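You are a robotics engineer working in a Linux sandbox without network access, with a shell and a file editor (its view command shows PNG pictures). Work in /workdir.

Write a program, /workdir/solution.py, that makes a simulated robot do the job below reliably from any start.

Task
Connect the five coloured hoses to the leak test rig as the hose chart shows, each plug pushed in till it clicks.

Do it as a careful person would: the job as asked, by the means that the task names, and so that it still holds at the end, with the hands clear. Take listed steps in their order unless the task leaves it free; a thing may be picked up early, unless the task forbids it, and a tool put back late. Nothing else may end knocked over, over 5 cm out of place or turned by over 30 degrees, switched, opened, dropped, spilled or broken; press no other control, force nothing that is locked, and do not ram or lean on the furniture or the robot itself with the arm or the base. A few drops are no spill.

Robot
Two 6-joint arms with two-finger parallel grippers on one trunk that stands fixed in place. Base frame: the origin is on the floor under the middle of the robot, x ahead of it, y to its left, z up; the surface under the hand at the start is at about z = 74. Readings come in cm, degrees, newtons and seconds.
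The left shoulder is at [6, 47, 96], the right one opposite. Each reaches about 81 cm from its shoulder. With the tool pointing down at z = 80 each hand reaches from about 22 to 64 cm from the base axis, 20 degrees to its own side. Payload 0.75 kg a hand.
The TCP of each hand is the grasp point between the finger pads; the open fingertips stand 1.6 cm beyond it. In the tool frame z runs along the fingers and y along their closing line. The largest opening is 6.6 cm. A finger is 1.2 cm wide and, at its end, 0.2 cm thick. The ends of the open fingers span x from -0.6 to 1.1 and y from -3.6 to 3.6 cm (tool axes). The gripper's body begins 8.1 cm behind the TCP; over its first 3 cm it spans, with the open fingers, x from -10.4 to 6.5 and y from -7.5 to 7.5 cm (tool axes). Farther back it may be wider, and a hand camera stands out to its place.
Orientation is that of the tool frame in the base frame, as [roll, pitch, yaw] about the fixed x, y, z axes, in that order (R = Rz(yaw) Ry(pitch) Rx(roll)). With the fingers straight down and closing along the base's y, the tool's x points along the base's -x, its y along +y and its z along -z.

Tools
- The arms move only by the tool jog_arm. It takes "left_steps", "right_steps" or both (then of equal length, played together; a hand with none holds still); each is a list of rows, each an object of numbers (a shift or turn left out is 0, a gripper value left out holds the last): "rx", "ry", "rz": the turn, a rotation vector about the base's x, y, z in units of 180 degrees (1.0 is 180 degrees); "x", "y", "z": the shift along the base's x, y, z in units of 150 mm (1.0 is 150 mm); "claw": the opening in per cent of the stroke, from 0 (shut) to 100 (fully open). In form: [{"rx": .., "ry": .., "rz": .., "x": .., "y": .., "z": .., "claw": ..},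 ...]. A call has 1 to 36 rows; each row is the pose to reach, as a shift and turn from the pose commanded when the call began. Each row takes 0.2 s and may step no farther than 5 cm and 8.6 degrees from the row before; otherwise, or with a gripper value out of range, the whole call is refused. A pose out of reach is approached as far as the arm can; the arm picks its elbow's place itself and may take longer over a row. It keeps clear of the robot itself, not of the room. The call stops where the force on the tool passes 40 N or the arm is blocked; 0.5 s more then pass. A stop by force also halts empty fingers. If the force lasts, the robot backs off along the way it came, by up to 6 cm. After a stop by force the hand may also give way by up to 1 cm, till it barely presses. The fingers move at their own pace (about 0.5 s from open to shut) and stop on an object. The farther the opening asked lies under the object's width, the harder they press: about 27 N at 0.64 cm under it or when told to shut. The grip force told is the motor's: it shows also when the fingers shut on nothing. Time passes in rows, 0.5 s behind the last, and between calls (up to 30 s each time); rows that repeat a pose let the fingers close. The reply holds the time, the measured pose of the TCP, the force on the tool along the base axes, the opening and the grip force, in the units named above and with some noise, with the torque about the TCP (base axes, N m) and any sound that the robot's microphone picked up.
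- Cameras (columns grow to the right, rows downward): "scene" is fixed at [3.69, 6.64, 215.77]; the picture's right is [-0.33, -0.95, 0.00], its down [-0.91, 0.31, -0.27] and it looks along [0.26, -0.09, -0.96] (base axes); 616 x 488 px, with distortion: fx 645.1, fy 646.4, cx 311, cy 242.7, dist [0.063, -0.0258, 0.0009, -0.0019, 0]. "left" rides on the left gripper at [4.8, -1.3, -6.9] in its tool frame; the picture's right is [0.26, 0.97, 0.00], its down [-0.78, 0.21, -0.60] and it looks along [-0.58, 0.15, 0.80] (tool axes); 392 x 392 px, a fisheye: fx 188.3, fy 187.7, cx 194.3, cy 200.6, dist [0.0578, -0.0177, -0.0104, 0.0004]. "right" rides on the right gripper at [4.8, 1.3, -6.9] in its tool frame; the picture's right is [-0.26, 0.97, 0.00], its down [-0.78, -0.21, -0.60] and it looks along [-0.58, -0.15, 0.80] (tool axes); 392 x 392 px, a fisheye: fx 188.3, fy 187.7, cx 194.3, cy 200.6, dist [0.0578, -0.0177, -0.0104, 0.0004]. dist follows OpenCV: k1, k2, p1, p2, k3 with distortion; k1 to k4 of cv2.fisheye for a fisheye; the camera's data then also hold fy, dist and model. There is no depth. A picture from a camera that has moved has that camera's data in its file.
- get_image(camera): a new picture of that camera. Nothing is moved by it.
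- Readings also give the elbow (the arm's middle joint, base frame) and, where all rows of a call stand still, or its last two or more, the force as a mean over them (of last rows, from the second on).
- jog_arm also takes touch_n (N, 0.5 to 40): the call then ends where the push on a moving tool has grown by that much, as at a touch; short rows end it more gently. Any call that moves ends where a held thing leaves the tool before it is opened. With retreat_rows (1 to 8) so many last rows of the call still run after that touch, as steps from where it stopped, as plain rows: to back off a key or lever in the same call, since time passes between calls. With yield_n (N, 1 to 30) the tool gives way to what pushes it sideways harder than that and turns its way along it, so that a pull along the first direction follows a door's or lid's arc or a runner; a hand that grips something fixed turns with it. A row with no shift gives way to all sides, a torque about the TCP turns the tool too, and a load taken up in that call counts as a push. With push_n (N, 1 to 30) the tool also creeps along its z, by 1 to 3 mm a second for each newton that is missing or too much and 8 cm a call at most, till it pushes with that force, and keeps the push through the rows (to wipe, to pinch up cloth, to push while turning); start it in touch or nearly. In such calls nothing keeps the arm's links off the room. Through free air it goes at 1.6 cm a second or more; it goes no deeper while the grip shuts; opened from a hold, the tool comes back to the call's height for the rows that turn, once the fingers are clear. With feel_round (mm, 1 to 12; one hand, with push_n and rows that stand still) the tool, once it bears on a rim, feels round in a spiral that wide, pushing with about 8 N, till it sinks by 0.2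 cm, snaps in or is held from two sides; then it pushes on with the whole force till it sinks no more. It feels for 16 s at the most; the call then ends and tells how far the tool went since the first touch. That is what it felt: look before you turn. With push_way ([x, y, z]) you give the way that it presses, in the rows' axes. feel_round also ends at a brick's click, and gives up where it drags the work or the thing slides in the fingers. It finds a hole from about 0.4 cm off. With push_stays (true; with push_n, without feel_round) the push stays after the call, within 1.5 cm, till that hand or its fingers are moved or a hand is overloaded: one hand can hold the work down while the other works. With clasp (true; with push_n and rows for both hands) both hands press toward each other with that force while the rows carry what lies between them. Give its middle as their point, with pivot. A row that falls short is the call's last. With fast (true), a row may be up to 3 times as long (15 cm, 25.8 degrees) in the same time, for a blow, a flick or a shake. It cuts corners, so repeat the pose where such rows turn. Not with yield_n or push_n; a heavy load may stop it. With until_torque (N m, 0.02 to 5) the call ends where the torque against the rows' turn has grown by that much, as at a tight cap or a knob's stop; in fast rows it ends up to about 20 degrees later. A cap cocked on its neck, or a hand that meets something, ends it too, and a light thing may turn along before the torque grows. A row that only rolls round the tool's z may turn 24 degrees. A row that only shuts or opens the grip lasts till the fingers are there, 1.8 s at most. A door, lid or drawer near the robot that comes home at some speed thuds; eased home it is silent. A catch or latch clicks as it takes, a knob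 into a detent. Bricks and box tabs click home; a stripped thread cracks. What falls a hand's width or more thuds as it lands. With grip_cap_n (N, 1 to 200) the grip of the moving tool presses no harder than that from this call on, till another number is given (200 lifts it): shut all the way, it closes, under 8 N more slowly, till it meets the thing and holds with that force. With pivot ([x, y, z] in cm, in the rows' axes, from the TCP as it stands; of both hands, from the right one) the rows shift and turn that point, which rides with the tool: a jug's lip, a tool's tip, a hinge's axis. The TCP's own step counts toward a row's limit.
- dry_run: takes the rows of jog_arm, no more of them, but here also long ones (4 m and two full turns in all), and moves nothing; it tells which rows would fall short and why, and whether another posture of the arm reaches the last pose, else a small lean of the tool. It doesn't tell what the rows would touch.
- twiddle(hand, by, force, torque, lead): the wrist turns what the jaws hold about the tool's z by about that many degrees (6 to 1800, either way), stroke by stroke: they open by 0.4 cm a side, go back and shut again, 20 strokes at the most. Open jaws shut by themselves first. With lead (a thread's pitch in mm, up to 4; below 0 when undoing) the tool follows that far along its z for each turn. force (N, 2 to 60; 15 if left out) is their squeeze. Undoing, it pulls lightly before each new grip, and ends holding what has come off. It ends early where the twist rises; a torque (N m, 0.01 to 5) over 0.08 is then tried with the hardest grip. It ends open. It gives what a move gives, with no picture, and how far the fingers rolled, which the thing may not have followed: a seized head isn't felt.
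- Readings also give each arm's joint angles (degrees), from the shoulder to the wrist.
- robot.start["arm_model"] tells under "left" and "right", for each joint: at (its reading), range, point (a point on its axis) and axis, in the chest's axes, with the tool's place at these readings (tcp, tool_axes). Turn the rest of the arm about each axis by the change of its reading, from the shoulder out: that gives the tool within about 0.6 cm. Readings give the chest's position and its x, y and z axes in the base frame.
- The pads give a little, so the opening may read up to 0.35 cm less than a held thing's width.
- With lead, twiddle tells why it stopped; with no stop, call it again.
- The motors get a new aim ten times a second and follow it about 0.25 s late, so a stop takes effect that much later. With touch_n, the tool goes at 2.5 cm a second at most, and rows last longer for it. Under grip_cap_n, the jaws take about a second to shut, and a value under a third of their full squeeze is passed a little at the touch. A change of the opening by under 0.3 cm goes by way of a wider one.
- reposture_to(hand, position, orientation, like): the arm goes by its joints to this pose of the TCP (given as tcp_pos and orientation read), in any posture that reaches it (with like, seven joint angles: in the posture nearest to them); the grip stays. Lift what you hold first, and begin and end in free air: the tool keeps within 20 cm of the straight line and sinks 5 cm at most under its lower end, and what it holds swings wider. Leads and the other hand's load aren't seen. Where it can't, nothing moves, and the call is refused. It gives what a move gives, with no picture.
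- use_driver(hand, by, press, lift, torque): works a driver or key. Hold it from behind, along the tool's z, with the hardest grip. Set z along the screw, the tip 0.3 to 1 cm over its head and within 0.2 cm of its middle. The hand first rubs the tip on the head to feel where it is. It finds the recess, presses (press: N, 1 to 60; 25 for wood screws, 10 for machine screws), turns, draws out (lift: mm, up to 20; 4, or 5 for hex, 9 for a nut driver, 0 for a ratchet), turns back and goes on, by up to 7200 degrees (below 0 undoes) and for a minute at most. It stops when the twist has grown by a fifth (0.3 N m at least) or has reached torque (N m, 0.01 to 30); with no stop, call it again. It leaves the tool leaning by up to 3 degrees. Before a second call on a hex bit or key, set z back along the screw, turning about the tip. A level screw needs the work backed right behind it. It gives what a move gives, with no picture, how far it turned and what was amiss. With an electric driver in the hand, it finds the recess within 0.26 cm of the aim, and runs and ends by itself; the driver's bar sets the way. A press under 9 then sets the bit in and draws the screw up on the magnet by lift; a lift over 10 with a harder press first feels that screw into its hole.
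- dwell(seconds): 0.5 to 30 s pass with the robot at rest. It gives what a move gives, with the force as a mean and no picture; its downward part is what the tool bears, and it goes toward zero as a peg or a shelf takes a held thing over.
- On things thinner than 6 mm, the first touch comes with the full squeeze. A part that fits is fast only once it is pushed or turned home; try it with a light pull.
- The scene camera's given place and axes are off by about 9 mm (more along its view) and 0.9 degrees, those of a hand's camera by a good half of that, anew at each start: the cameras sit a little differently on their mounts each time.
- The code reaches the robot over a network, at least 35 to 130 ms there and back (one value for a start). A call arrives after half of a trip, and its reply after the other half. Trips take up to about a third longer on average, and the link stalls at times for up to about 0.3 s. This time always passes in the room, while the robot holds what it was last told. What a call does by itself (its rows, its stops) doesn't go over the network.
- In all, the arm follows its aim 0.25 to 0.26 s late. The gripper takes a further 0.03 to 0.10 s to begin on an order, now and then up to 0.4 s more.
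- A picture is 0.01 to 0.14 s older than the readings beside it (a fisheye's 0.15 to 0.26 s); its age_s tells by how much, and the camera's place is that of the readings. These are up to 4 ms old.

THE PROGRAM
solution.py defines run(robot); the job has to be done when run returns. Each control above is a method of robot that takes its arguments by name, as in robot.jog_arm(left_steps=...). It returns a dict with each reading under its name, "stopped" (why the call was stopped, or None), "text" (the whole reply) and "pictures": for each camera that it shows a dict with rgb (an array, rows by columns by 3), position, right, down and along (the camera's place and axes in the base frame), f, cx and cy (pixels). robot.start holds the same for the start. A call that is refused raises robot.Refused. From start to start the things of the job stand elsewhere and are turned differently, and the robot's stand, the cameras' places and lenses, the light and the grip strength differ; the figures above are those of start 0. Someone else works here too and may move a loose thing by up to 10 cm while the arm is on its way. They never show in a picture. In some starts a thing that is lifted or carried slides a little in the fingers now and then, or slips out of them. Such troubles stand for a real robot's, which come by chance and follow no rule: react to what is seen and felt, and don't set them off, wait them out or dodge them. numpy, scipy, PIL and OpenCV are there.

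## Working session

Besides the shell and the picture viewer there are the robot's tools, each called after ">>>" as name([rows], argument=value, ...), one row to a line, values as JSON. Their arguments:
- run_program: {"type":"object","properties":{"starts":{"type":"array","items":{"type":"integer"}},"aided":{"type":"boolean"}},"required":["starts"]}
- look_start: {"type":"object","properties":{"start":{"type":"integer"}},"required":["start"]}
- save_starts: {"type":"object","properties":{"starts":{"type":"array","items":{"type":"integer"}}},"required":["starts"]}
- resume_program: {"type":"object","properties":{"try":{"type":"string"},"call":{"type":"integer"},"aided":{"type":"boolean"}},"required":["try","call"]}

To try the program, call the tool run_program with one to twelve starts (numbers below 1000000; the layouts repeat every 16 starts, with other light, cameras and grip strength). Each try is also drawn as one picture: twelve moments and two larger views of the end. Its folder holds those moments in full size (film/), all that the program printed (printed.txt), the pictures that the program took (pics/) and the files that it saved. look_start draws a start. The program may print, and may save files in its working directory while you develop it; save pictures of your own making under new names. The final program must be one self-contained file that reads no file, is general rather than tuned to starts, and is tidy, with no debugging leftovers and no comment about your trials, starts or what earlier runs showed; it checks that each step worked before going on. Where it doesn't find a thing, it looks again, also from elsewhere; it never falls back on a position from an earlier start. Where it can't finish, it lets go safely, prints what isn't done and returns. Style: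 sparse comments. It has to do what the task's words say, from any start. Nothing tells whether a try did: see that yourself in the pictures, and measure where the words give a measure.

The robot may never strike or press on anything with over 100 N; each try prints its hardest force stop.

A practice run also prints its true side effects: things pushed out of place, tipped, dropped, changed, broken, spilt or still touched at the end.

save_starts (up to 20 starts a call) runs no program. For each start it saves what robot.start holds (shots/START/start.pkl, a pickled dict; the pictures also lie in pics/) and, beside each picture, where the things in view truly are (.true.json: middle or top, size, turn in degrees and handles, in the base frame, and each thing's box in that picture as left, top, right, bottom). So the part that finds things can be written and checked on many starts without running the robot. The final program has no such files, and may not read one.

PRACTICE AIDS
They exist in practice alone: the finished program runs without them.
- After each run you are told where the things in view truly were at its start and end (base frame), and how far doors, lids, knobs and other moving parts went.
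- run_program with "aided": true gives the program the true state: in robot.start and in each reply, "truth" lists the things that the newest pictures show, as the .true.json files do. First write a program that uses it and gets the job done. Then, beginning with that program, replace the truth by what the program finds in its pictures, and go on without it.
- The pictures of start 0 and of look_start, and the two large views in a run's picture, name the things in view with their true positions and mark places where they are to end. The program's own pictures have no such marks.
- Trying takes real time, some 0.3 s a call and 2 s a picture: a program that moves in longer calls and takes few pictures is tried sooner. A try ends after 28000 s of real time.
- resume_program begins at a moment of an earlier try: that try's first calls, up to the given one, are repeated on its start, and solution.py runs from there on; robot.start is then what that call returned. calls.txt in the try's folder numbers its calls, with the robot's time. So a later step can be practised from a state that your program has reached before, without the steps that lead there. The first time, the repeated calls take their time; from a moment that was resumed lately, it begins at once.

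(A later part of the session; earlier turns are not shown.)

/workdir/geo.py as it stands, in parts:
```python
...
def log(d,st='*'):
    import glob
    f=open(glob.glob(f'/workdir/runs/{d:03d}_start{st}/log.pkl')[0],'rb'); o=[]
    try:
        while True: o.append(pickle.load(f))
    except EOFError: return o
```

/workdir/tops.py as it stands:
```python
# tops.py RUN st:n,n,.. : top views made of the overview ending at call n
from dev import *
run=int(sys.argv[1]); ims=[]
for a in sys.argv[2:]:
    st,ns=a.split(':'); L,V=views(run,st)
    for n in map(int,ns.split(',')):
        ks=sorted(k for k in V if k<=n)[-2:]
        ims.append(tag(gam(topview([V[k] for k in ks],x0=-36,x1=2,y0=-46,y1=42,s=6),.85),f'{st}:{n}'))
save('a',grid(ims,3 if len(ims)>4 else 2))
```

>>> run_program(starts=[128,129,130,131,132,134,135,137,138,140,142,143], aided=true)

```text
start 128: the program ran to its end; ended at 769 s after 544 calls; force stops 0; side effects: none; picture: runs/018_start128/film.png
truly, at the start (base frame, cm): black hose middle [28.4, 10.9, 74.4]; black hose plug middle [40.6, 7.2, 74.8], turned -120.0 degrees; black hose plug middle [37.8, 2.0, 74.8], turned -122.0 degrees; blue hose middle [34.2, 23.3, 74.3]; blue hose plug middle [44.6, 30.7, 74.8], turned -67.0 degrees; blue hose plug middle [46.8, 25.8, 74.8], turned -67.0 degrees; yellow hose middle [35.9, -15.9, 74.3]; yellow hose plug middle [48.7, -15.8, 74.8], turned -102.0 degrees; yellow hose plug middle [47.5, -21.1, 74.8], turned -102.0 degrees; red hose middle [38.3, -37.7, 74.3]; red hose plug middle [50.7, -34.5, 74.8], turned -88.0 degrees; red hose plug middle [50.9, -39.9, 74.8], turned -88.0 degrees; green hose middle [35.1, 3.6, 74.3]; green hose plug middle [47.9, 3.6, 74.8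], turned -103.0 degrees; green hose plug middle [46.7, -1.6, 74.8], turned -104.0 degrees
truly, at the end (base frame, cm): black hose middle [43.9, 18.9, 77.8]; black hose plug middle [54.7, 9.5, 79.0], turned 153.0 degrees; black hose plug middle [54.7, 28.5, 79.0], turned -90.0 degrees; blue hose middle [42.8, 11.6, 76.6]; blue hose plug middle [54.7, 19.0, 79.0], turned -91.0 degrees; blue hose plug middle [54.7, 4.0, 79.0], turned -90.0 degrees; yellow hose middle [43.2, -6.0, 76.7]; yellow hose plug middle [54.7, -9.5, 79.0], turned -90.0 degrees; yellow hose plug middle [54.7, -1.5, 79.0], turned -89.0 degrees; red hose middle [43.3, -24.4, 76.7]; red hose plug middle [54.7, -15.0, 79.0], turned -90.0 degrees; red hose plug middle [54.7, -29.5, 79.0], turned -90.0 degrees; green hose middle [43.2, -28.5, 76.6]; green hose plug middle [54.7, -20.5, 79.0], turned -90.0 degrees; green hose plug middle [54.7, -38.7, 79.0], turned -90.0 degrees; hose chart middle [79.1, -0.4, 87.5], turned -88.0 degrees
All five hoses are connected.
real 1659 cpu 132

start 129: the program ran to its end; ended at 665 s after 492 calls; force stops 1, the hardest at 40 N; side effects: none; picture: runs/018_start129/film.png
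truly, at the start (base frame, cm): black hose middle [34.4, -0.3, 74.4]; black hose plug middle [44.2, 8.1, 74.8], turned -60.0 degrees; black hose plug middle [46.6, 3.4, 74.8], turned -65.0 degrees; blue hose middle [35.4, 26.6, 74.3]; blue hose plug middle [47.7, 22.8, 74.8], turned -119.0 degrees; blue hose plug middle [45.0, 18.1, 74.8], turned -119.0 degrees; yellow hose middle [33.5, -24.7, 74.3]; yellow hose plug middle [45.8, -21.1, 74.8], turned -86.0 degrees; yellow hose plug middle [46.2, -26.5, 74.8], turned -86.0 degrees; red hose middle [29.8, -37.8, 74.3]; red hose plug middle [42.6, -38.2, 74.8], turned -104.0 degrees; red hose plug middle [41.3, -43.4, 74.8], turned -104.0 degrees; green hose middle [39.4, 0.8, 74.4]; green hose plug middle [51.5, -3.5, 74.8], turned -122.0 degrees; green hose plug middle [48.6, -8.1, 74.8], turned -119.0 degrees
truly, at the end (base frame, cm): black hose middle [43.4, 12.9, 76.4]; black hose plug middle [54.7, 23.5, 79.0], turned -89.0 degrees; black hose plug middle [54.7, 4.5, 79.0], turned -89.0 degrees; blue hose middle [45.5, 4.2, 76.3]; blue hose plug middle [54.7, 14.0, 79.0], turned -90.0 degrees; blue hose plug middle [54.7, -1.0, 79.0], turned -91.0 degrees; yellow hose middle [43.2, -10.7, 76.6]; yellow hose plug middle [54.7, -14.5, 79.0], turned -90.0 degrees; yellow hose plug middle [54.7, -6.5, 79.0], turned -90.0 degrees; red hose middle [42.8, -27.4, 76.5]; red hose plug middle [54.6, -20.0, 79.0], turned -89.0 degrees; red hose plug middle [54.7, -34.5, 79.0], turned -89.0 degrees; green hose middle [43.1, -34.8, 76.6]; green hose plug middle [54.7, -25.5, 79.0], turned -90.0 degrees; green hose plug middle [54.7, -43.7, 79.0], turned -91.0 degrees; hose chart middle [79.3, -7.1, 87.5], turned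 -93.0 degrees
the blue plug is not where it seemed to be
All five hoses are connected.
real 1526 cpu 134

start 130: the program ran to its end; ended at 772 s after 571 calls; force stops 0; side effects: none; picture: runs/018_start130/film.png
truly, at the start (base frame, cm): black hose middle [37.4, 13.4, 74.5]; black hose plug middle [47.8, 19.1, 74.8], turned -83.0 degrees; black hose plug middle [51.3, 13.0, 74.8], turned -84.0 degrees; blue hose middle [28.0, 23.9, 74.3]; blue hose plug middle [37.4, 32.6, 74.8], turned -60.0 degrees; blue hose plug middle [40.1, 27.9, 74.8], turned -60.0 degrees; yellow hose middle [37.9, -14.6, 74.3]; yellow hose plug middle [48.5, -7.3, 74.8], turned -68.0 degrees; yellow hose plug middle [50.5, -12.3, 74.8], turned -68.0 degrees; red hose middle [31.5, -24.5, 74.3]; red hose plug middle [44.2, -22.5, 74.8], turned -93.0 degrees; red hose plug middle [43.8, -27.9, 74.8], turned -93.0 degrees; green hose middle [39.6, 9.7, 74.3]; green hose plug middle [50.9, 3.8, 74.8], turned -128.0 degrees; green hose plug middle [47.5, -0.5, 74.8], turned -130.0 degrees
truly, at the end (base frame, cm): black hose middle [43.3, 28.9, 76.6]; black hose plug middle [54.7, 38.5, 79.0], turned -90.0 degrees; black hose plug middle [54.7, 19.5, 79.0], turned -90.0 degrees; blue hose middle [42.9, 21.5, 76.2]; blue hose plug middle [54.6, 29.0, 79.0], turned -90.0 degrees; blue hose plug middle [54.7, 14.0, 79.0], turned -90.0 degrees; yellow hose middle [42.5, 4.4, 76.7]; yellow hose plug middle [54.6, 8.5, 79.0], turned -90.0 degrees; yellow hose plug middle [54.7, 0.5, 79.0], turned -90.0 degrees; red hose middle [44.5, -12.8, 76.6]; red hose plug middle [54.7, -19.5, 79.0], turned -89.0 degrees; red hose plug middle [54.7, -5.0, 79.0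], turned -90.0 degrees; green hose middle [43.2, -19.5, 76.5]; green hose plug middle [54.7, -10.5, 79.0], turned -90.0 degrees; green hose plug middle [54.7, -28.7, 79.0], turned -90.0 degrees; hose chart middle [77.9, 6.4, 87.5], turned -91.0 degrees
All five hoses are connected.
real 1737 cpu 146

start 131: the program ran to its end; ended at 794 s after 594 calls; force stops 1, the hardest at 40 N; side effects: none; picture: runs/018_start131/film.png
truly, at the start (base frame, cm): black hose middle [39.6, 8.4, 74.5]; black hose plug middle [49.8, 16.6, 74.8], turned -64.0 degrees; black hose plug middle [51.5, 11.6, 74.8], turned -66.0 degrees; blue hose middle [38.1, 22.9, 74.3]; blue hose plug middle [47.8, 31.2, 74.8], turned -62.0 degrees; blue hose plug middle [50.4, 26.4, 74.8], turned -62.0 degrees; yellow hose middle [36.4, -13.3, 74.3]; yellow hose plug middle [49.2, -13.5, 74.8], turned -103.0 degrees; yellow hose plug middle [47.9, -18.8, 74.8], turned -103.0 degrees; red hose middle [37.5, -33.1, 74.3]; red hose plug middle [49.6, -28.9, 74.8], turned -83.0 degrees; red hose plug middle [50.3, -34.2, 74.8], turned -83.0 degrees; green hose middle [36.6, -0.1, 74.4]; green hose plug middle [49.6, 1.5, 74.8], turned -90.0 degrees; green hose plug middle [48.4, -3.4, 74.8], turned -94.0 degrees
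truly, at the end (base frame, cm): black hose middle [45.1, 24.2, 76.7]; black hose plug middle [54.6, 14.5, 79.0], turned -90.0 degrees; black hose plug middle [54.7, 33.5, 79.0], turned -90.0 degrees; blue hose middle [43.9, 17.4, 76.6]; blue hose plug middle [54.7, 9.0, 79.0], turned -91.0 degrees; blue hose plug middle [54.7, 24.0, 79.0], turned -90.0 degrees; yellow hose middle [42.5, -0.7, 76.5]; yellow hose plug middle [54.7, 3.5, 79.0], turned -89.0 degrees; yellow hose plug middle [54.7, -4.5, 79.0], turned -90.0 degrees; red hose middle [42.8, -17.5, 76.5]; red hose plug middle [54.7, -10.0, 79.0], turned -89.0 degrees; red hose plug middle [54.6, -24.5, 79.0], turned -89.0 degrees; green hose middle [43.3, -24.1, 76.6]; green hose plug middle [54.7, -15.5, 79.0], turned -90.0 degrees; green hose plug middle [54.7, -33.7, 79.0], turned -90.0 degrees; hose chart middle [79.1, -2.3, 87.5], turned -94.0 degrees
All five hoses are connected.
real 1828 cpu 149

start 132: the program ran to its end; ended at 792 s after 569 calls; force stops 0; side effects: none; picture: runs/018_start132/film.png
truly, at the start (base frame, cm): black hose middle [31.4, 20.4, 74.3]; black hose plug middle [43.3, 15.8, 74.8], turned -123.0 degrees; black hose plug middle [40.4, 11.3, 74.8], turned -123.0 degrees; blue hose middle [38.5, 37.2, 74.3]; blue hose plug middle [51.0, 40.0, 74.8], turned -90.0 degrees; blue hose plug middle [51.0, 34.6, 74.8], turned -90.0 degrees; yellow hose middle [39.2, -16.7, 74.3]; yellow hose plug middle [51.3, -12.5, 74.8], turned -83.0 degrees; yellow hose plug middle [51.9, -17.9, 74.8], turned -83.0 degrees; red hose middle [28.8, -29.8, 74.3]; red hose plug middle [38.6, -21.6, 74.8], turned -62.0 degrees; red hose plug middle [41.1, -26.4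, 74.8], turned -62.0 degrees; green hose middle [35.0, 2.2, 74.3]; green hose plug middle [47.8, 3.1, 74.8], turned -98.0 degrees; green hose plug middle [47.0, -2.3, 74.8], turned -98.0 degrees
truly, at the end (base frame, cm): black hose middle [43.2, 29.1, 76.7]; black hose plug middle [54.7, 38.5, 79.0], turned -90.0 degrees; black hose plug middle [54.7, 19.5, 79.0], turned -90.0 degrees; blue hose middle [42.9, 21.6, 76.4]; blue hose plug middle [54.7, 29.0, 79.0], turned -90.0 degrees; blue hose plug middle [54.7, 14.0, 79.0], turned -90.0 degrees; yellow hose middle [42.5, 4.3, 76.7]; yellow hose plug middle [54.7, 8.5, 79.0], turned -90.0 degrees; yellow hose plug middle [54.7, 0.5, 79.0], turned -89.0 degrees; red hose middle [44.2, -12.8, 76.9]; red hose plug middle [54.7, -19.5, 79.0], turned -89.0 degrees; red hose plug middle [54.7, -5.0, 79.0], turned -89.0 degrees; green hose middle [43.1, -19.4, 76.6]; green hose plug middle [54.7, -10.5, 79.0], turned -90.0 degrees; green hose plug middle [54.7, -28.7, 79.0], turned -90.0 degrees; hose chart middle [78.7, 4.6, 87.5], turned -92.0 degrees
All five hoses are connected.
real 1749 cpu 143

start 134: the program ran to its end; ended at 832 s after 630 calls; force stops 0; side effects: none; picture: runs/018_start134/film.png
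truly, at the start (base frame, cm): black hose middle [28.6, 2.1, 74.3]; black hose plug middle [37.9, 10.9, 74.8], turned -63.0 degrees; black hose plug middle [40.3, 6.7, 74.8], turned -57.0 degrees; blue hose middle [31.4, 22.5, 74.3]; blue hose plug middle [42.2, 29.5, 74.8], turned -69.0 degrees; blue hose plug middle [44.1, 24.5, 74.8], turned -69.0 degrees; yellow hose middle [33.3, -18.3, 74.4]; yellow hose plug middle [45.4, -14.4, 74.8], turned -91.0 degrees; yellow hose plug middle [46.1, -19.8, 74.8], turned -84.0 degrees; red hose middle [30.8, -21.2, 74.6]; red hose plug middle [42.7, -25.5, 74.8], turned -118.0 degrees; red hose plug middle [40.3, -29.9, 74.8], turned -121.0 degrees; green hose middle [37.5, 4.9, 74.4]; green hose plug middle [49.1, 10.2, 74.8], turned -77.0 degrees; green hose plug middle [50.2, 4.9, 74.8], turned -77.0 degrees
truly, at the end (base frame, cm): black hose middle [43.8, 21.6, 76.6]; black hose plug middle [54.6, 33.4, 79.0], turned -88.0 degrees; black hose plug middle [54.7, 14.5, 79.0], turned -89.0 degrees; blue hose middle [43.0, 17.4, 76.5]; blue hose plug middle [54.7, 24.0, 79.0], turned -89.0 degrees; blue hose plug middle [54.7, 9.0, 79.0], turned -90.0 degrees; yellow hose middle [46.3, -7.0, 76.9]; yellow hose plug middle [54.6, -4.5, 79.0], turned -89.0 degrees; yellow hose plug middle [54.7, 3.4, 79.0], turned -88.0 degrees; red hose middle [44.5, -16.7, 76.6]; red hose plug middle [54.7, -10.0, 79.0], turned -89.0 degrees; red hose plug middle [54.7, -24.5, 79.0], turned -91.0 degrees; green hose middle [43.1, -24.1, 76.5]; green hose plug middle [54.7, -15.5, 79.0], turned -88.0 degrees; green hose plug middle [54.7, -33.7, 79.0], turned -90.0 degrees; hose chart middle [80.0, 5.4, 87.5], turned -89.0 degrees
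All five hoses are connected.
real 1931 cpu 158

start 135: the program ran to its end; ended at 838 s after 637 calls; force stops 1, the hardest at 40 N; side effects: none; picture: runs/018_start135/film.png
truly, at the start (base frame, cm): black hose middle [32.6, 9.3, 74.4]; black hose plug middle [45.1, 12.1, 74.8], turned -90.0 degrees; black hose plug middle [45.0, 6.6, 74.8], turned -90.0 degrees; blue hose middle [38.5, 14.6, 74.3]; blue hose plug middle [47.8, 23.3, 74.8], turned -59.0 degrees; blue hose plug middle [50.6, 18.7, 74.8], turned -59.0 degrees; yellow hose middle [30.1, -8.8, 74.4]; yellow hose plug middle [43.3, -9.8, 74.8], turned -100.0 degrees; yellow hose plug middle [41.3, -13.5, 74.8], turned -98.0 degrees; red hose middle [36.7, -29.7, 74.3]; red hose plug middle [48.7, -25.4, 74.8], turned -82.0 degrees; red hose plug middle [49.4, -30.8, 74.8], turned -82.0 degrees; green hose middle [38.6, -3.6, 74.3]; green hose plug middle [50.7, 0.8, 74.8], turned -82.0 degrees; green hose plug middle [51.2, -4.6, 74.8], turned -82.0 degrees
truly, at the end (base frame, cm): black hose middle [43.3, 22.9, 76.5]; black hose plug middle [54.6, 33.5, 79.0], turned -91.0 degrees; black hose plug middle [54.7, 14.5, 79.0], turned -90.0 degrees; blue hose middle [43.4, 18.7, 76.7]; blue hose plug middle [54.7, 24.0, 79.0], turned -91.0 degrees; blue hose plug middle [54.6, 9.0, 79.0], turned -90.0 degrees; yellow hose middle [48.4, -7.6, 78.5]; yellow hose plug middle [54.7, 3.5, 79.0], turned -90.0 degrees; yellow hose plug middle [54.7, -4.5, 79.0], turned -90.0 degrees; red hose middle [42.8, -17.4, 76.4]; red hose plug middle [54.7, -10.0, 79.0], turned -89.0 degrees; red hose plug middle [54.7, -24.5, 79.0], turned -89.0 degrees; green hose middle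 [43.1, -24.0, 76.8]; green hose plug middle [54.7, -15.5, 79.0], turned -90.0 degrees; green hose plug middle [54.6, -33.7, 79.0], turned -90.0 degrees; hose chart middle [80.0, 5.1, 87.5], turned -91.0 degrees
the left arm stopped: stopped in row 5 (left hand): the held thing left the tool; the commanded pose is now the measured one
All five hoses are connected.
real 1881 cpu 163

start 137: the program ran to its end; ended at 720 s after 512 calls; force stops 0; side effects: none; picture: runs/018_start137/film.png
truly, at the start (base frame, cm): black hose middle [29.4, 16.9, 74.4]; black hose plug middle [41.1, 22.0, 74.8], turned -80.0 degrees; black hose plug middle [42.1, 16.7, 74.8], turned -79.0 degrees; blue hose middle [31.0, 35.3, 74.3]; blue hose plug middle [43.7, 36.6, 74.8], turned -97.0 degrees; blue hose plug middle [43.1, 31.2, 74.8], turned -97.0 degrees; yellow hose middle [30.8, -2.7, 74.3]; yellow hose plug middle [43.3, -5.8, 74.8], turned -116.0 degrees; yellow hose plug middle [40.9, -10.7, 74.8], turned -116.0 degrees; red hose middle [30.4, -15.0, 74.3]; red hose plug middle [43.1, -16.2, 74.8], turned -107.0 degrees; red hose plug middle [41.5, -21.3, 74.8], turned -107.0 degrees; green hose middle [28.8, 9.3, 74.3]; green hose plug middle [40.9, 5.8, 74.8], turned -114.0 degrees; green hose plug middle [38.8, 1.0, 74.8], turned -119.0 degrees; hose chart middle [74.1, 7.0, 87.5], turned -88.0 degrees
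truly, at the end (base frame, cm): black hose middle [38.5, 27.9, 76.6]; black hose plug middle [49.7, 38.5, 79.0], turned -89.0 degrees; black hose plug middle [49.7, 19.5, 79.0], turned -90.0 degrees; blue hose middle [38.9, 24.5, 76.2]; blue hose plug middle [49.7, 29.0, 79.0], turned -91.0 degrees; blue hose plug middle [49.7, 14.0, 79.0], turned -90.0 degrees; yellow hose middle [38.3, 4.1, 76.6]; yellow hose plug middle [49.7, 0.5, 79.0], turned -89.0 degrees; yellow hose plug middle [49.7, 8.5, 79.0], turned -90.0 degrees; red hose middle [38.4, -14.6, 76.7]; red hose plug middle [49.7, -5.0, 79.0], turned -90.0 degrees; red hose plug middle [49.7, -19.5, 79.0], turned -89.0 degrees; green hose middle [38.2, -18.7, 76.6]; green hose plug middle [49.7, -10.5, 79.0], turned -90.0 degrees; green hose plug middle [49.7, -28.7, 79.0], turned -90.0 degrees; hose chart middle [74.1, 7.0, 87.5], turned -88.0 degrees
All five hoses are connected.
real 1617 cpu 131

start 138: the program ran to its end; ended at 630 s after 470 calls; force stops 0; side effects: none; picture: runs/018_start138/film.png
truly, at the start (base frame, cm): black hose middle [28.2, 15.3, 74.3]; black hose plug middle [40.9, 14.0, 74.8], turned -108.0 degrees; black hose plug middle [39.3, 8.9, 74.8], turned -108.0 degrees; blue hose middle [31.6, 35.8, 74.3]; blue hose plug middle [43.2, 30.5, 74.8], turned -127.0 degrees; blue hose plug middle [40.0, 26.2, 74.8], turned -127.0 degrees; yellow hose middle [33.4, -15.4, 74.3]; yellow hose plug middle [45.8, -12.1, 74.8], turned -87.0 degrees; yellow hose plug middle [46.0, -17.5, 74.8], turned -87.0 degrees; red hose middle [32.9, -26.4, 74.3]; red hose plug middle [45.0, -22.3, 74.8], turned -83.0 degrees; red hose plug middle [45.6, -27.6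, 74.8], turned -83.0 degrees; green hose middle [29.3, -2.6, 74.3]; green hose plug middle [41.9, -0.7, 74.8], turned -94.0 degrees; green hose plug middle [41.6, -6.1, 74.8], turned -94.0 degrees
truly, at the end (base frame, cm): black hose middle [38.2, 24.1, 76.6]; black hose plug middle [49.7, 33.5, 79.0], turned -90.0 degrees; black hose plug middle [49.7, 14.5, 79.0], turned -91.0 degrees; blue hose middle [37.8, 16.3, 76.6]; blue hose plug middle [49.7, 24.0, 79.0], turned -90.0 degrees; blue hose plug middle [49.7, 9.0, 79.0], turned -90.0 degrees; yellow hose middle [37.5, -0.8, 76.5]; yellow hose plug middle [49.7, 3.5, 79.0], turned -89.0 degrees; yellow hose plug middle [49.7, -4.5, 79.0], turned -90.0 degrees; red hose middle [38.4, -19.5, 76.7]; red hose plug middle [49.6, -10.0, 79.0], turned -89.0 degrees; red hose plug middle [49.7, -24.5, 79.0], turned -90.0 degrees; green hose middle [38.2, -23.7, 76.6]; green hose plug middle [49.6, -15.5, 79.0], turned -90.0 degrees; green hose plug middle [49.7, -33.7, 79.0], turned -90.0 degrees; hose chart middle [73.8, -1.5, 87.5], turned -89.0 degrees
All five hoses are connected.
real 1415 cpu 116

start 140: the program ran to its end; ended at 893 s after 657 calls; force stops 0; side effects: none; picture: runs/018_start140/film.png
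truly, at the start (base frame, cm): black hose middle [32.7, 3.8, 74.4]; black hose plug middle [40.6, 14.1, 74.8], turned -51.0 degrees; black hose plug middle [43.8, 9.8, 74.8], turned -50.0 degrees; blue hose middle [38.9, 23.8, 74.3]; blue hose plug middle [50.7, 28.7, 74.8], turned -80.0 degrees; blue hose plug middle [51.7, 23.4, 74.8], turned -80.0 degrees; yellow hose middle [33.9, -8.8, 74.3]; yellow hose plug middle [46.7, -7.6, 74.8], turned -97.0 degrees; yellow hose plug middle [46.0, -13.0, 74.8], turned -97.0 degrees; red hose middle [35.7, -29.5, 74.3]; red hose plug middle [46.6, -22.9, 74.8], turned -71.0 degrees; red hose plug middle [48.4, -28.0, 74.8], turned -71.0 degrees; green hose middle [38.7, 8.9, 74.3]; green hose plug middle [51.0, 12.5, 74.8], turned -86.0 degrees; green hose plug middle [51.4, 7.1, 74.8], turned -86.0 degrees
truly, at the end (base frame, cm): black hose middle [49.5, 16.9, 78.8]; black hose plug middle [54.6, 33.5, 79.0], turned -89.0 degrees; black hose plug middle [54.5, 14.5, 79.0], turned -90.0 degrees; blue hose middle [50.9, 7.3, 79.0]; blue hose plug middle [54.6, 23.8, 79.0], turned -83.0 degrees; blue hose plug middle [54.6, 8.8, 79.0], turned -83.0 degrees; yellow hose middle [47.4, -6.3, 78.1]; yellow hose plug middle [54.7, 3.5, 79.0], turned -89.0 degrees; yellow hose plug middle [54.7, -4.5, 79.0], turned -90.0 degrees; red hose middle [42.8, -17.3, 76.4]; red hose plug middle [54.7, -10.0, 79.0], turned -89.0 degrees; red hose plug middle [54.6, -24.5, 79.0], turned -90.0 degrees; green hose middle [51.1, -16.3, 79.2]; green hose plug middle [54.6, -33.5, 79.0], turned 86.0 degrees; green hose plug middle [54.6, -15.3, 79.0], turned -95.0 degrees; hose chart middle [79.1, 6.3, 87.5], turned -86.0 degrees
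the right arm stopped: stopped in row 5 (right hand): the held thing left the tool; the commanded pose is now the measured one
All five hoses are connected.
real 2430 cpu 174

start 142: the program ran to its end; ended at 116 s after 75 calls; force stops 0; side effects: none; picture: runs/018_start142/film.png
truly, at the start (base frame, cm): black hose middle [28.1, 5.3, 74.4]; black hose plug middle [40.7, 6.3, 74.8], turned -98.0 degrees; black hose plug middle [40.2, 0.9, 74.8], turned -97.0 degrees; blue hose middle [32.3, 29.3, 74.3]; blue hose plug middle [44.7, 32.6, 74.8], turned -87.0 degrees; blue hose plug middle [44.9, 27.2, 74.8], turned -87.0 degrees; yellow hose middle [30.7, -7.0, 74.3]; yellow hose plug middle [43.5, -6.5, 74.8], turned -100.0 degrees; yellow hose plug middle [42.6, -11.8, 74.8], turned -100.0 degrees; red hose middle [31.7, -35.6, 74.3]; red hose plug middle [42.8, -29.3, 74.8], turned -72.0 degrees; red hose plug middle [44.4, -34.4, 74.8], turned -72.0 degrees; green hose middle [39.7, 1.6, 74.3]; green hose plug middle [52.2, 4.1, 74.8], turned -91.0 degrees; green hose plug middle [52.1, -1.3, 74.8], turned -91.0 degrees
truly, at the end (base frame, cm): black hose middle [33.6, 12.2, 74.4]; black hose plug middle [48.7, 17.4, 74.8], turned -83.0 degrees; black hose plug middle [40.8, 0.1, 74.8], turned -116.0 degrees; blue hose middle [32.0, 24.5, 74.3]; blue hose plug middle [44.6, 32.6, 74.8], turned -75.0 degrees; blue hose plug middle [43.2, 15.0, 74.8], turned -112.0 degrees; yellow hose middle [30.7, -7.0, 74.3]; yellow hose plug middle [43.5, -6.5, 74.8], turned -100.0 degrees; yellow hose plug middle [42.6, -11.8, 74.8], turned -100.0 degrees; red hose middle [38.3, -19.6, 74.4]; red hose plug middle [45.3, -29.4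, 74.8], turned -149.0 degrees; red hose plug middle [50.4, -23.1, 74.8], turned -103.0 degrees; green hose middle [39.7, 1.6, 74.3]; green hose plug middle [52.3, 4.1, 74.8], turned -91.0 degrees; green hose plug middle [52.1, -1.3, 74.8], turned -91.0 degrees; hose chart middle [78.5, 5.3, 87.5], turned -90.0 degrees
the left arm stopped: out of reach
the left arm stopped: out of reach
Not connected: VENT, AIR, EXHAUST, SUPPLY, OUT, INLET, TEST, REFERENCE, PART, VOLUME
real 239 cpu 21

start 143: the program ran to its end; ended at 652 s after 496 calls; force stops 0; side effects: none; picture: runs/018_start143/film.png
truly, at the start (base frame, cm): black hose middle [34.2, 15.1, 74.3]; black hose plug middle [47.0, 16.2, 74.8], turned -97.0 degrees; black hose plug middle [46.3, 10.8, 74.8], turned -97.0 degrees; blue hose middle [36.0, 28.9, 74.3]; blue hose plug middle [48.7, 27.2, 74.8], turned -110.0 degrees; blue hose plug middle [46.9, 22.1, 74.8], turned -110.0 degrees; yellow hose middle [32.6, -16.0, 74.3]; yellow hose plug middle [44.7, -20.0, 74.8], turned -121.0 degrees; yellow hose plug middle [42.0, -24.6, 74.8], turned -121.0 degrees; red hose middle [38.8, -32.4, 74.3]; red hose plug middle [50.7, -27.7, 74.8], turned -80.0 degrees; red hose plug middle [51.6, -33.0, 74.8], turned -80.0 degrees; green hose middle [38.4, -0.4, 74.3]; green hose plug middle [50.6, 3.4, 74.8], turned -85.0 degrees; green hose plug middle [51.1, -2.0, 74.8], turned -85.0 degrees
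truly, at the end (base frame, cm): black hose middle [43.3, 19.1, 76.4]; black hose plug middle [54.6, 28.5, 79.0], turned -90.0 degrees; black hose plug middle [54.7, 9.5, 79.0], turned -90.0 degrees; blue hose middle [43.0, 10.8, 76.4]; blue hose plug middle [54.7, 19.0, 79.0], turned -89.0 degrees; blue hose plug middle [54.6, 4.0, 79.0], turned -91.0 degrees; yellow hose middle [42.8, -6.4, 76.2]; yellow hose plug middle [54.7, -1.5, 79.0], turned -89.0 degrees; yellow hose plug middle [54.7, -9.5, 79.0], turned -89.0 degrees; red hose middle [42.8, -22.4, 76.5]; red hose plug middle [54.7, -15.0, 79.0], turned -89.0 degrees; red hose plug middle [54.7, -29.5, 79.0], turned -90.0 degrees; green hose middle [43.1, -29.7, 76.7]; green hose plug middle [54.7, -20.5, 79.0], turned -89.0 degrees; green hose plug middle [54.7, -38.7, 79.0], turned -90.0 degrees
the black plug was not gripped well
All five hoses are connected.
real 1488 cpu 127
```

```bash
cd /workdir; tail -22 runs/018_start142/trace.txt | cut -c1-170; python - <<'E'
from dev import *
L=log(18,142)
for i,(n,kw,r) in enumerate(L):
    t=[l for l in r.get('text','').split('\n') if 'reach' in l]
    if i>58 and n!='get_image': print(i,n,list(kw)[0],r['left_tcp_pos'],r['left_orientation'],r['left_joint angles'],r['right_tcp_pos'],t)
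E
python acts.py 18 140 135 134 131
```

```text
  15  < overview (black[-16.24   6.15   0.78] h-8 p-0 r-6 q0.89, black[-16.8    0.84   0.79] h-6 p-0 r5 q0.89, red[-14.13 -29.26   0.8 ] h19 p0 r-2 q0.80, yellow[-14.31 -
  18   look left 0.86 True p [-13.65   8.09  11.65] e [ 0.12  0.41 -0.08] [ 0.15 -2.25 -1.97] op 6.6
  18  < examine (black[-16.32   6.24   0.89] h-10 p-0 r-1 q0.81, V0.86)
  18  > pick (left, black[-16.32   6.24   0.89] h-10 p-0 r-1 q0.81, V0.86, G[3.0, 15.0, -9.6, 0.0, -0.3, 0.0, 0.0, 0.0])
  21   look left 0.74 True p [-18.84   6.03  10.29] e [ 0.03  0.3  -0.07] [ 0.   -2.3  -2.79] op 6.6
  29  > let_go (left)
  34   look left 0.83 True p [-16.77  19.43  21.53] e [0.12 0.38 0.09] [ 0.46 -2.28 -2.16] op 6.6
  36   look right 0.82 True p [-16.93 -20.17  21.55] e [ 0.19  0.44 -0.21] [1.1  0.45 2.26] op 6.6
  36  < overview (black[-16.07   0.08   0.78] h-23 p-1 r-6 q0.88, red[-14.15 -29.24   0.79] h19 p0 r-2 q0.79, yellow[-14.34 -11.86   0.79] h-11 p-0 r-1 q0.72, black[-8.23
  39   look right 0.67 True p [ -9.34 -36.34  11.12] e [ 0.23  0.5  -0.13] [1.42 0.33 1.93] op 6.6
  39  < examine (red[-12.62 -34.5    0.88] h17 p0 r-0 q0.81, V0.67)
  39  > pick (right, red[-12.62 -34.5    0.88] h17 p0 r-0 q0.81, V0.67, G[3.0, 8.0, 17.4, 0.0, -0.3, 0.0, 0.0, 0.0])
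  42   look right 0.81 True p [-13.26 -34.94  10.39] e [ 0.32  0.23 -0.12] [1.21 0.59 2.13] op 6.6
  50  > let_go (right)
  55   look left 0.83 True p [-16.82  19.68  21.7 ] e [0.11 0.42 0.1 ] [ 0.47 -2.26 -2.16] op 6.6
  57   look right 0.83 True p [-17.13 -20.35  21.37] e [ 0.19  0.39 -0.2 ] [1.16 0.61 2.4 ] op 6.6
  57  < overview (black[-16.06   0.04   0.79] h-21 p-1 r1 q0.84, yellow[-14.31 -11.83   0.79] h-10 p-0 r1 q0.72, black[-8.17 17.28  0.78] h4 p-1 r3 q0.74, red[-11.6  -29.
  60   look left 0.75 True p [-9.11 29.2  12.24] e [ 0.33  0.46 -0.04] [ 1.33 -1.52 -2.07] op 6.6
  60  < examine (blue[-12.04  27.24   0.84] h2 p0 r0 q0.83, V0.75)
  60  > pick (left, blue[-12.04  27.24   0.84] h2 p0 r0 q0.83, V0.75, G[3.0, 15.0, -178.3, 0.0, -0.3, 180.0, 0.0, 0.0])
  63   look left 0.25 False p [-9.57 27.49  9.19] e [ 0.33  0.46 -0.04] [ 1.33 -1.52 -2.07] op 6.6
  71  > let_go (left)
59 dwell seconds [48.02, 29.34, 86.28] [-179.4, -2.0, -177.5] [22.2, 28.0, 0.0, 88.7, 1.6, 64.9, 24.0] [40.1, -20.16, 95.58] []
61 jog_arm left_steps [47.58, 27.65, 83.31] [178.6, 16.0, 3.7] [21.5, 39.1, 0.0, 76.7, 8.2, 78.3, -157.3] [40.05, -20.16, 95.61] []
62 dwell seconds [47.56, 27.63, 83.23] [178.5, 16.0, 3.7] [21.5, 39.1, 0.0, 76.8, 8.2, 78.1, -157.4] [40.04, -20.13, 95.65] []
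64 jog_arm left_steps [47.48, 27.59, 83.13] [178.5, 16.1, 3.4] [21.5, 39.2, 0.0, 77.0, 8.3, 78.0, -157.7] [40.02, -20.13, 95.67] []
65 jog_arm left_steps [44.91, 27.24, 77.69] [178.8, 16.8, 3.2] [23.1, 41.5, 0.0, 84.7, 9.0, 68.6, -158.0] [40.01, -20.12, 95.68] []
66 jog_arm left_steps [44.83, 27.29, 77.42] [178.7, 16.6, 3.1] [23.1, 41.5, 0.0, 85.3, 9.0, 67.8, -158.1] [40.01, -20.12, 95.68] []
67 jog_arm left_steps [44.75, 27.19, 76.86] [178.7, 16.3, 3.1] [23.2, 41.9, 0.0, 85.7, 9.1, 66.7, -158.1] [40.0, -20.12, 95.69] []
68 jog_arm left_steps [44.47, 27.3, 75.99] [178.8, 16.4, 3.4] [23.3, 42.6, 0.0, 86.5, 9.2, 65.3, -158.1] [40.0, -20.12, 95.69] []
69 jog_arm left_steps [44.48, 27.4, 75.96] [178.8, 16.4, 3.5] [23.1, 42.6, 0.0, 86.6, 9.2, 65.4, -158.1] [40.0, -20.12, 95.7] []
70 jog_arm left_steps [42.65, 27.6, 82.85] [179.3, 17.2, 3.3] [23.9, 32.7, 0.0, 89.8, 8.7, 72.7, -156.5] [39.99, -20.13, 95.67] []
71 jog_arm left_steps [42.76, 15.99, 77.58] [178.8, 16.7, -4.9] [36.2, 48.7, 0.0, 70.4, 9.9, 74.9, -152.4] [39.98, -20.12, 95.68] []
72 jog_arm left_steps [42.78, 15.99, 77.53] [178.8, 16.7, -4.9] [36.2, 48.8, 0.0, 70.4, 9.9, 74.8, -152.4] [39.98, -20.12, 95.69] []
73 jog_arm left_steps [45.24, 15.7, 85.83] [178.8, 16.5, -4.8] [34.9, 46.1, 0.0, 58.4, 9.2, 89.3, -151.0] [39.97, -20.12, 95.7] []
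74 jog_arm left_steps [44.93, 17.84, 87.68] [176.6, 14.8, -30.0] [34.9, 42.0, 0.0, 62.2, 4.6, 90.2, -175.3] [39.97, -20.12, 95.7] ['left hand out of reach, approached as far as the arm can: row 5 (row 5: joint 6 at its end (1 is at the shoulder); short by 0.7 cm and 7.0 degrees)']
75 jog_arm left_steps [44.62, 17.64, 88.08] [178.3, 15.3, -31.2] [36.0, 41.9, 0.0, 61.5, 3.0, 91.5, -175.3] [39.97, -20.11, 95.71] ['left hand out of reach, approached as far as the arm can: row 2 (row 2: joint 6 at its end (1 is at the shoulder); short by 1.0 cm and 9.0 degrees)']
start 140(-6,12,h4) L[t25 h3 r0 a-0.3] (-10,-8,h-7) R[t15 h-6 r0 a-0.3] (-12,-0,h16) R[t15 h15 r0 a-0.3] 
101 blu (-5,23,h11) L[t30 h10 r0 a-0.3] ins3@114 OK 
133 blu (-6,29,h32) L[t30 h31 r0 a-0.3] ins1@146 OK 
165 yel (-11,-8,h-13) L[t30 h-12 r-12 a-1.0] ins4@181 OK 
202 yel (-11,-13,h-40) R[t30 h-39 r0 a-0.3] ins5@216 OK 
237 red (-10,-23,h21) R[t30 h20 r-12 a-0.3] ins6@250 OK 
271 red (-8,-28,h-31) R[t30 h-31 r0 a-0.3] ins8@284 OK 
303 bla (-17,14,h46) L[t30 h46 r0 a-0.3] ins0@321 OK 
340 bla (-11,7,h-8) L[t30 h-7 r0 a-1.0] ins2@358 OK 
376 gre (-14,-1,h-77) R[t30 h-47 r12 a-0.3] draw ins9@393 SLIP@394 
403 gre (-14,-30,h-93) R[t35 h-93 r0 a-0.3] draw ins9@417 put@420 
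429 gre search (-16,-12,h6) R[t35 h5 r0 a-1.0] draw ins9@451 put@454 
463 gre search (-10,-14,h15) R[t30 h15 r0 a-0.3] draw ins9@485 OK 
512 gre (-9,9,h81) L[t15 h-83 r12 a-0.3] BURD put@534 
544 gre (-20,-4,h-144) tug@548 
566 gre (-17,-5,h-123) R[t15 h-92 r12 a-0.3] ins7@582 x STOP@618 OK g.04 g-.05 g-.11 g.04 g-.03 g.01 g-.02 g.03 g.01 g.09 
start 135(-6,1,h7) L[t25 h7 r-12 a-0.3] (-9,23,h31) L[t15 h31 r0 a-0.3] (-6,19,h31) L[t25 h31 r0 a-0.3] 
98 blu (-8,11,h28) L[t30 h28 r0 a-0.3] ins3@111 OK 
129 blu (-13,24,h46) L[t30 h46 r0 a-0.3] ins1@142 OK 
161 bla (-13,6,h-1) L[t30 h0 r0 a-1.0] draw ins0@178 x SLIP@194 
202 bla search (-14,6,h-52) L[t25 h-51 r0 a-0.3] ins2@220 STOP@233 OK 
242 bla search g.02 home(left, 0, 0.02) OK 
263 yel (-14,-10,h-15) L[t30 h-15 r-12 a-0.3] ins4@279 OK 
299 yel (-16,-14,h-27) R[t30 h-26 r0 a-0.3] ins5@314 OK 
334 red (-8,-25,h8) R[t30 h-7 r0 a-0.3] ins6@347 OK 
366 red (-8,-31,h-36) R[t30 h-35 r0 a-0.3] ins8@380 OK 
399 gre (-5,-4,h12) R[t40 h12 r0 a-0.3] BURD put@423 
433 gre (-13,-1,h1) R[t35 h0 r0 a-0.3] BURD put@456 
466 gre (-13,-7,h-9) tug@469 
486 gre (-18,-12,h-52) R[t35 h-51 r0 a-1.0] draw ins9@502 x OK 
534 gre (-19,-2,h76) R[t30 h75 r0 a0.3] ins7@550 OK g-.08 g.01 g-.06 g.10 g-.01 g.28 g.25 home(right, 5, 0.25) x g.02 g.02 g-.03 g.10 g-.05 g.03 g-.03 g.10 g-.01 g-.05 
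start 134(-14,-26,h-28) R[t15 h152 r0 a-0.3] (-11,-20,h6) R[t15 h6 r0 a-0.3] (-17,7,h31) L[t15 h31 r0 a-0.3] SLIP@70 
96 blu (-13,25,h20) L[t30 h20 r0 a-0.3] ins3@109 OK 
128 blu (-15,30,h57) L[t30 h57 r0 a-0.3] ins1@141 OK 
159 bla (-19,11,h30) L[t30 h29 r0 a-0.3] draw ins0@178 OK 
197 bla (-18,5,h-63) L[t30 h-77 r0 a-0.3] ins2@212 OK 
231 yel search (-12,-13,h35) tug@238 
256 yel search (-15,-15,h40) R[t30 h39 r-12 a-0.3] ins4@273 put@276 
286 yel (-12,2,h20) L[t30 h5 r0 a-0.3] ins4@300 OK 
320 yel (-4,-9,h-42) R[t40 h-26 r12 a-0.3] BURD put@342 
352 yel (-10,-14,h-51) R[t35 h-50 r0 a-0.3] ins5@366 OK 
386 red (-17,-20,h-88) R[t30 h-88 r0 a-0.3] ins6@399 OK 
418 red (-20,-20,h-84) R[t30 h-84 r0 a-0.3] ins8@431 OK 
450 gre (-8,4,h-31) R[t40 h0 r12 a-0.3] draw ins9@467 OK 
487 gre (-18,-4,h71) R[t30 h71 r0 a0.3] BURD put@510 
520 gre (-16,-16,h33) R[t30 h33 r-12 a-0.3] ins7@538 OK g.04 g.01 g-.06 g-.01 g-.01 g.07 g.21 g.17 home(right, 6, 0.17) x g.01 g.01 g.01 g.07 g.01 g-.04 g.01 g-.01 g.05 g-.03 
start 131(-9,31,h29) L[t15 h28 r0 a-0.3] (-7,-34,h8) R[t20 h8 r-12 a-0.3] (-7,2,h-0) L[t25 h0 r0 a-0.3] 
97 blu (-13,21,h28) L[t30 h28 r0 a-0.3] ins3@110 OK 
129 blu (-15,23,h82) L[t30 h81 r0 a-0.3] ins1@142 OK 
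161 bla search (-7,8,h48) L[t30 h47 r-12 a-1.0] draw ins0@184 STOP@198 x x put@222 
232 bla (-11,26,h30) L[t25 h29 r0 a-0.3] ins0@247 OK 
266 bla (-13,15,h-78) L[t30 h-62 r-12 a-0.3] BURD put@287 
296 bla (-14,22,h-71) tug@299 
316 bla (-14,25,h-84) L[t25 h-84 r0 a-0.3] ins2@329 OK 
348 yel search (-8,-19,h7) R[t30 h7 r0 a-0.3] ins4@365 OK 
385 yel (-8,-21,h-47) R[t30 h-46 r0 a-0.3] ins5@400 OK 
420 red (-8,-29,h-3) R[t30 h-18 r0 a-0.3] draw ins6@434 OK 
453 red (-14,-37,h-65) R[t30 h-65 r0 a-0.3] ins8@466 OK 
485 gre (-9,-3,h4) R[t30 h4 r0 a-0.3] draw ins9@505 OK 
525 gre (-14,-4,h68) R[t30 h67 r0 a-0.3] ins7@544 OK g.01 g-.01 g-.16 g.05 g.02 g-.02 g.02 g-.01 g.02 g-.01 
```

```bash
cd /workdir && python tops.py 18 140:101,376,403,429,512,566
```

```text
(no output)
```

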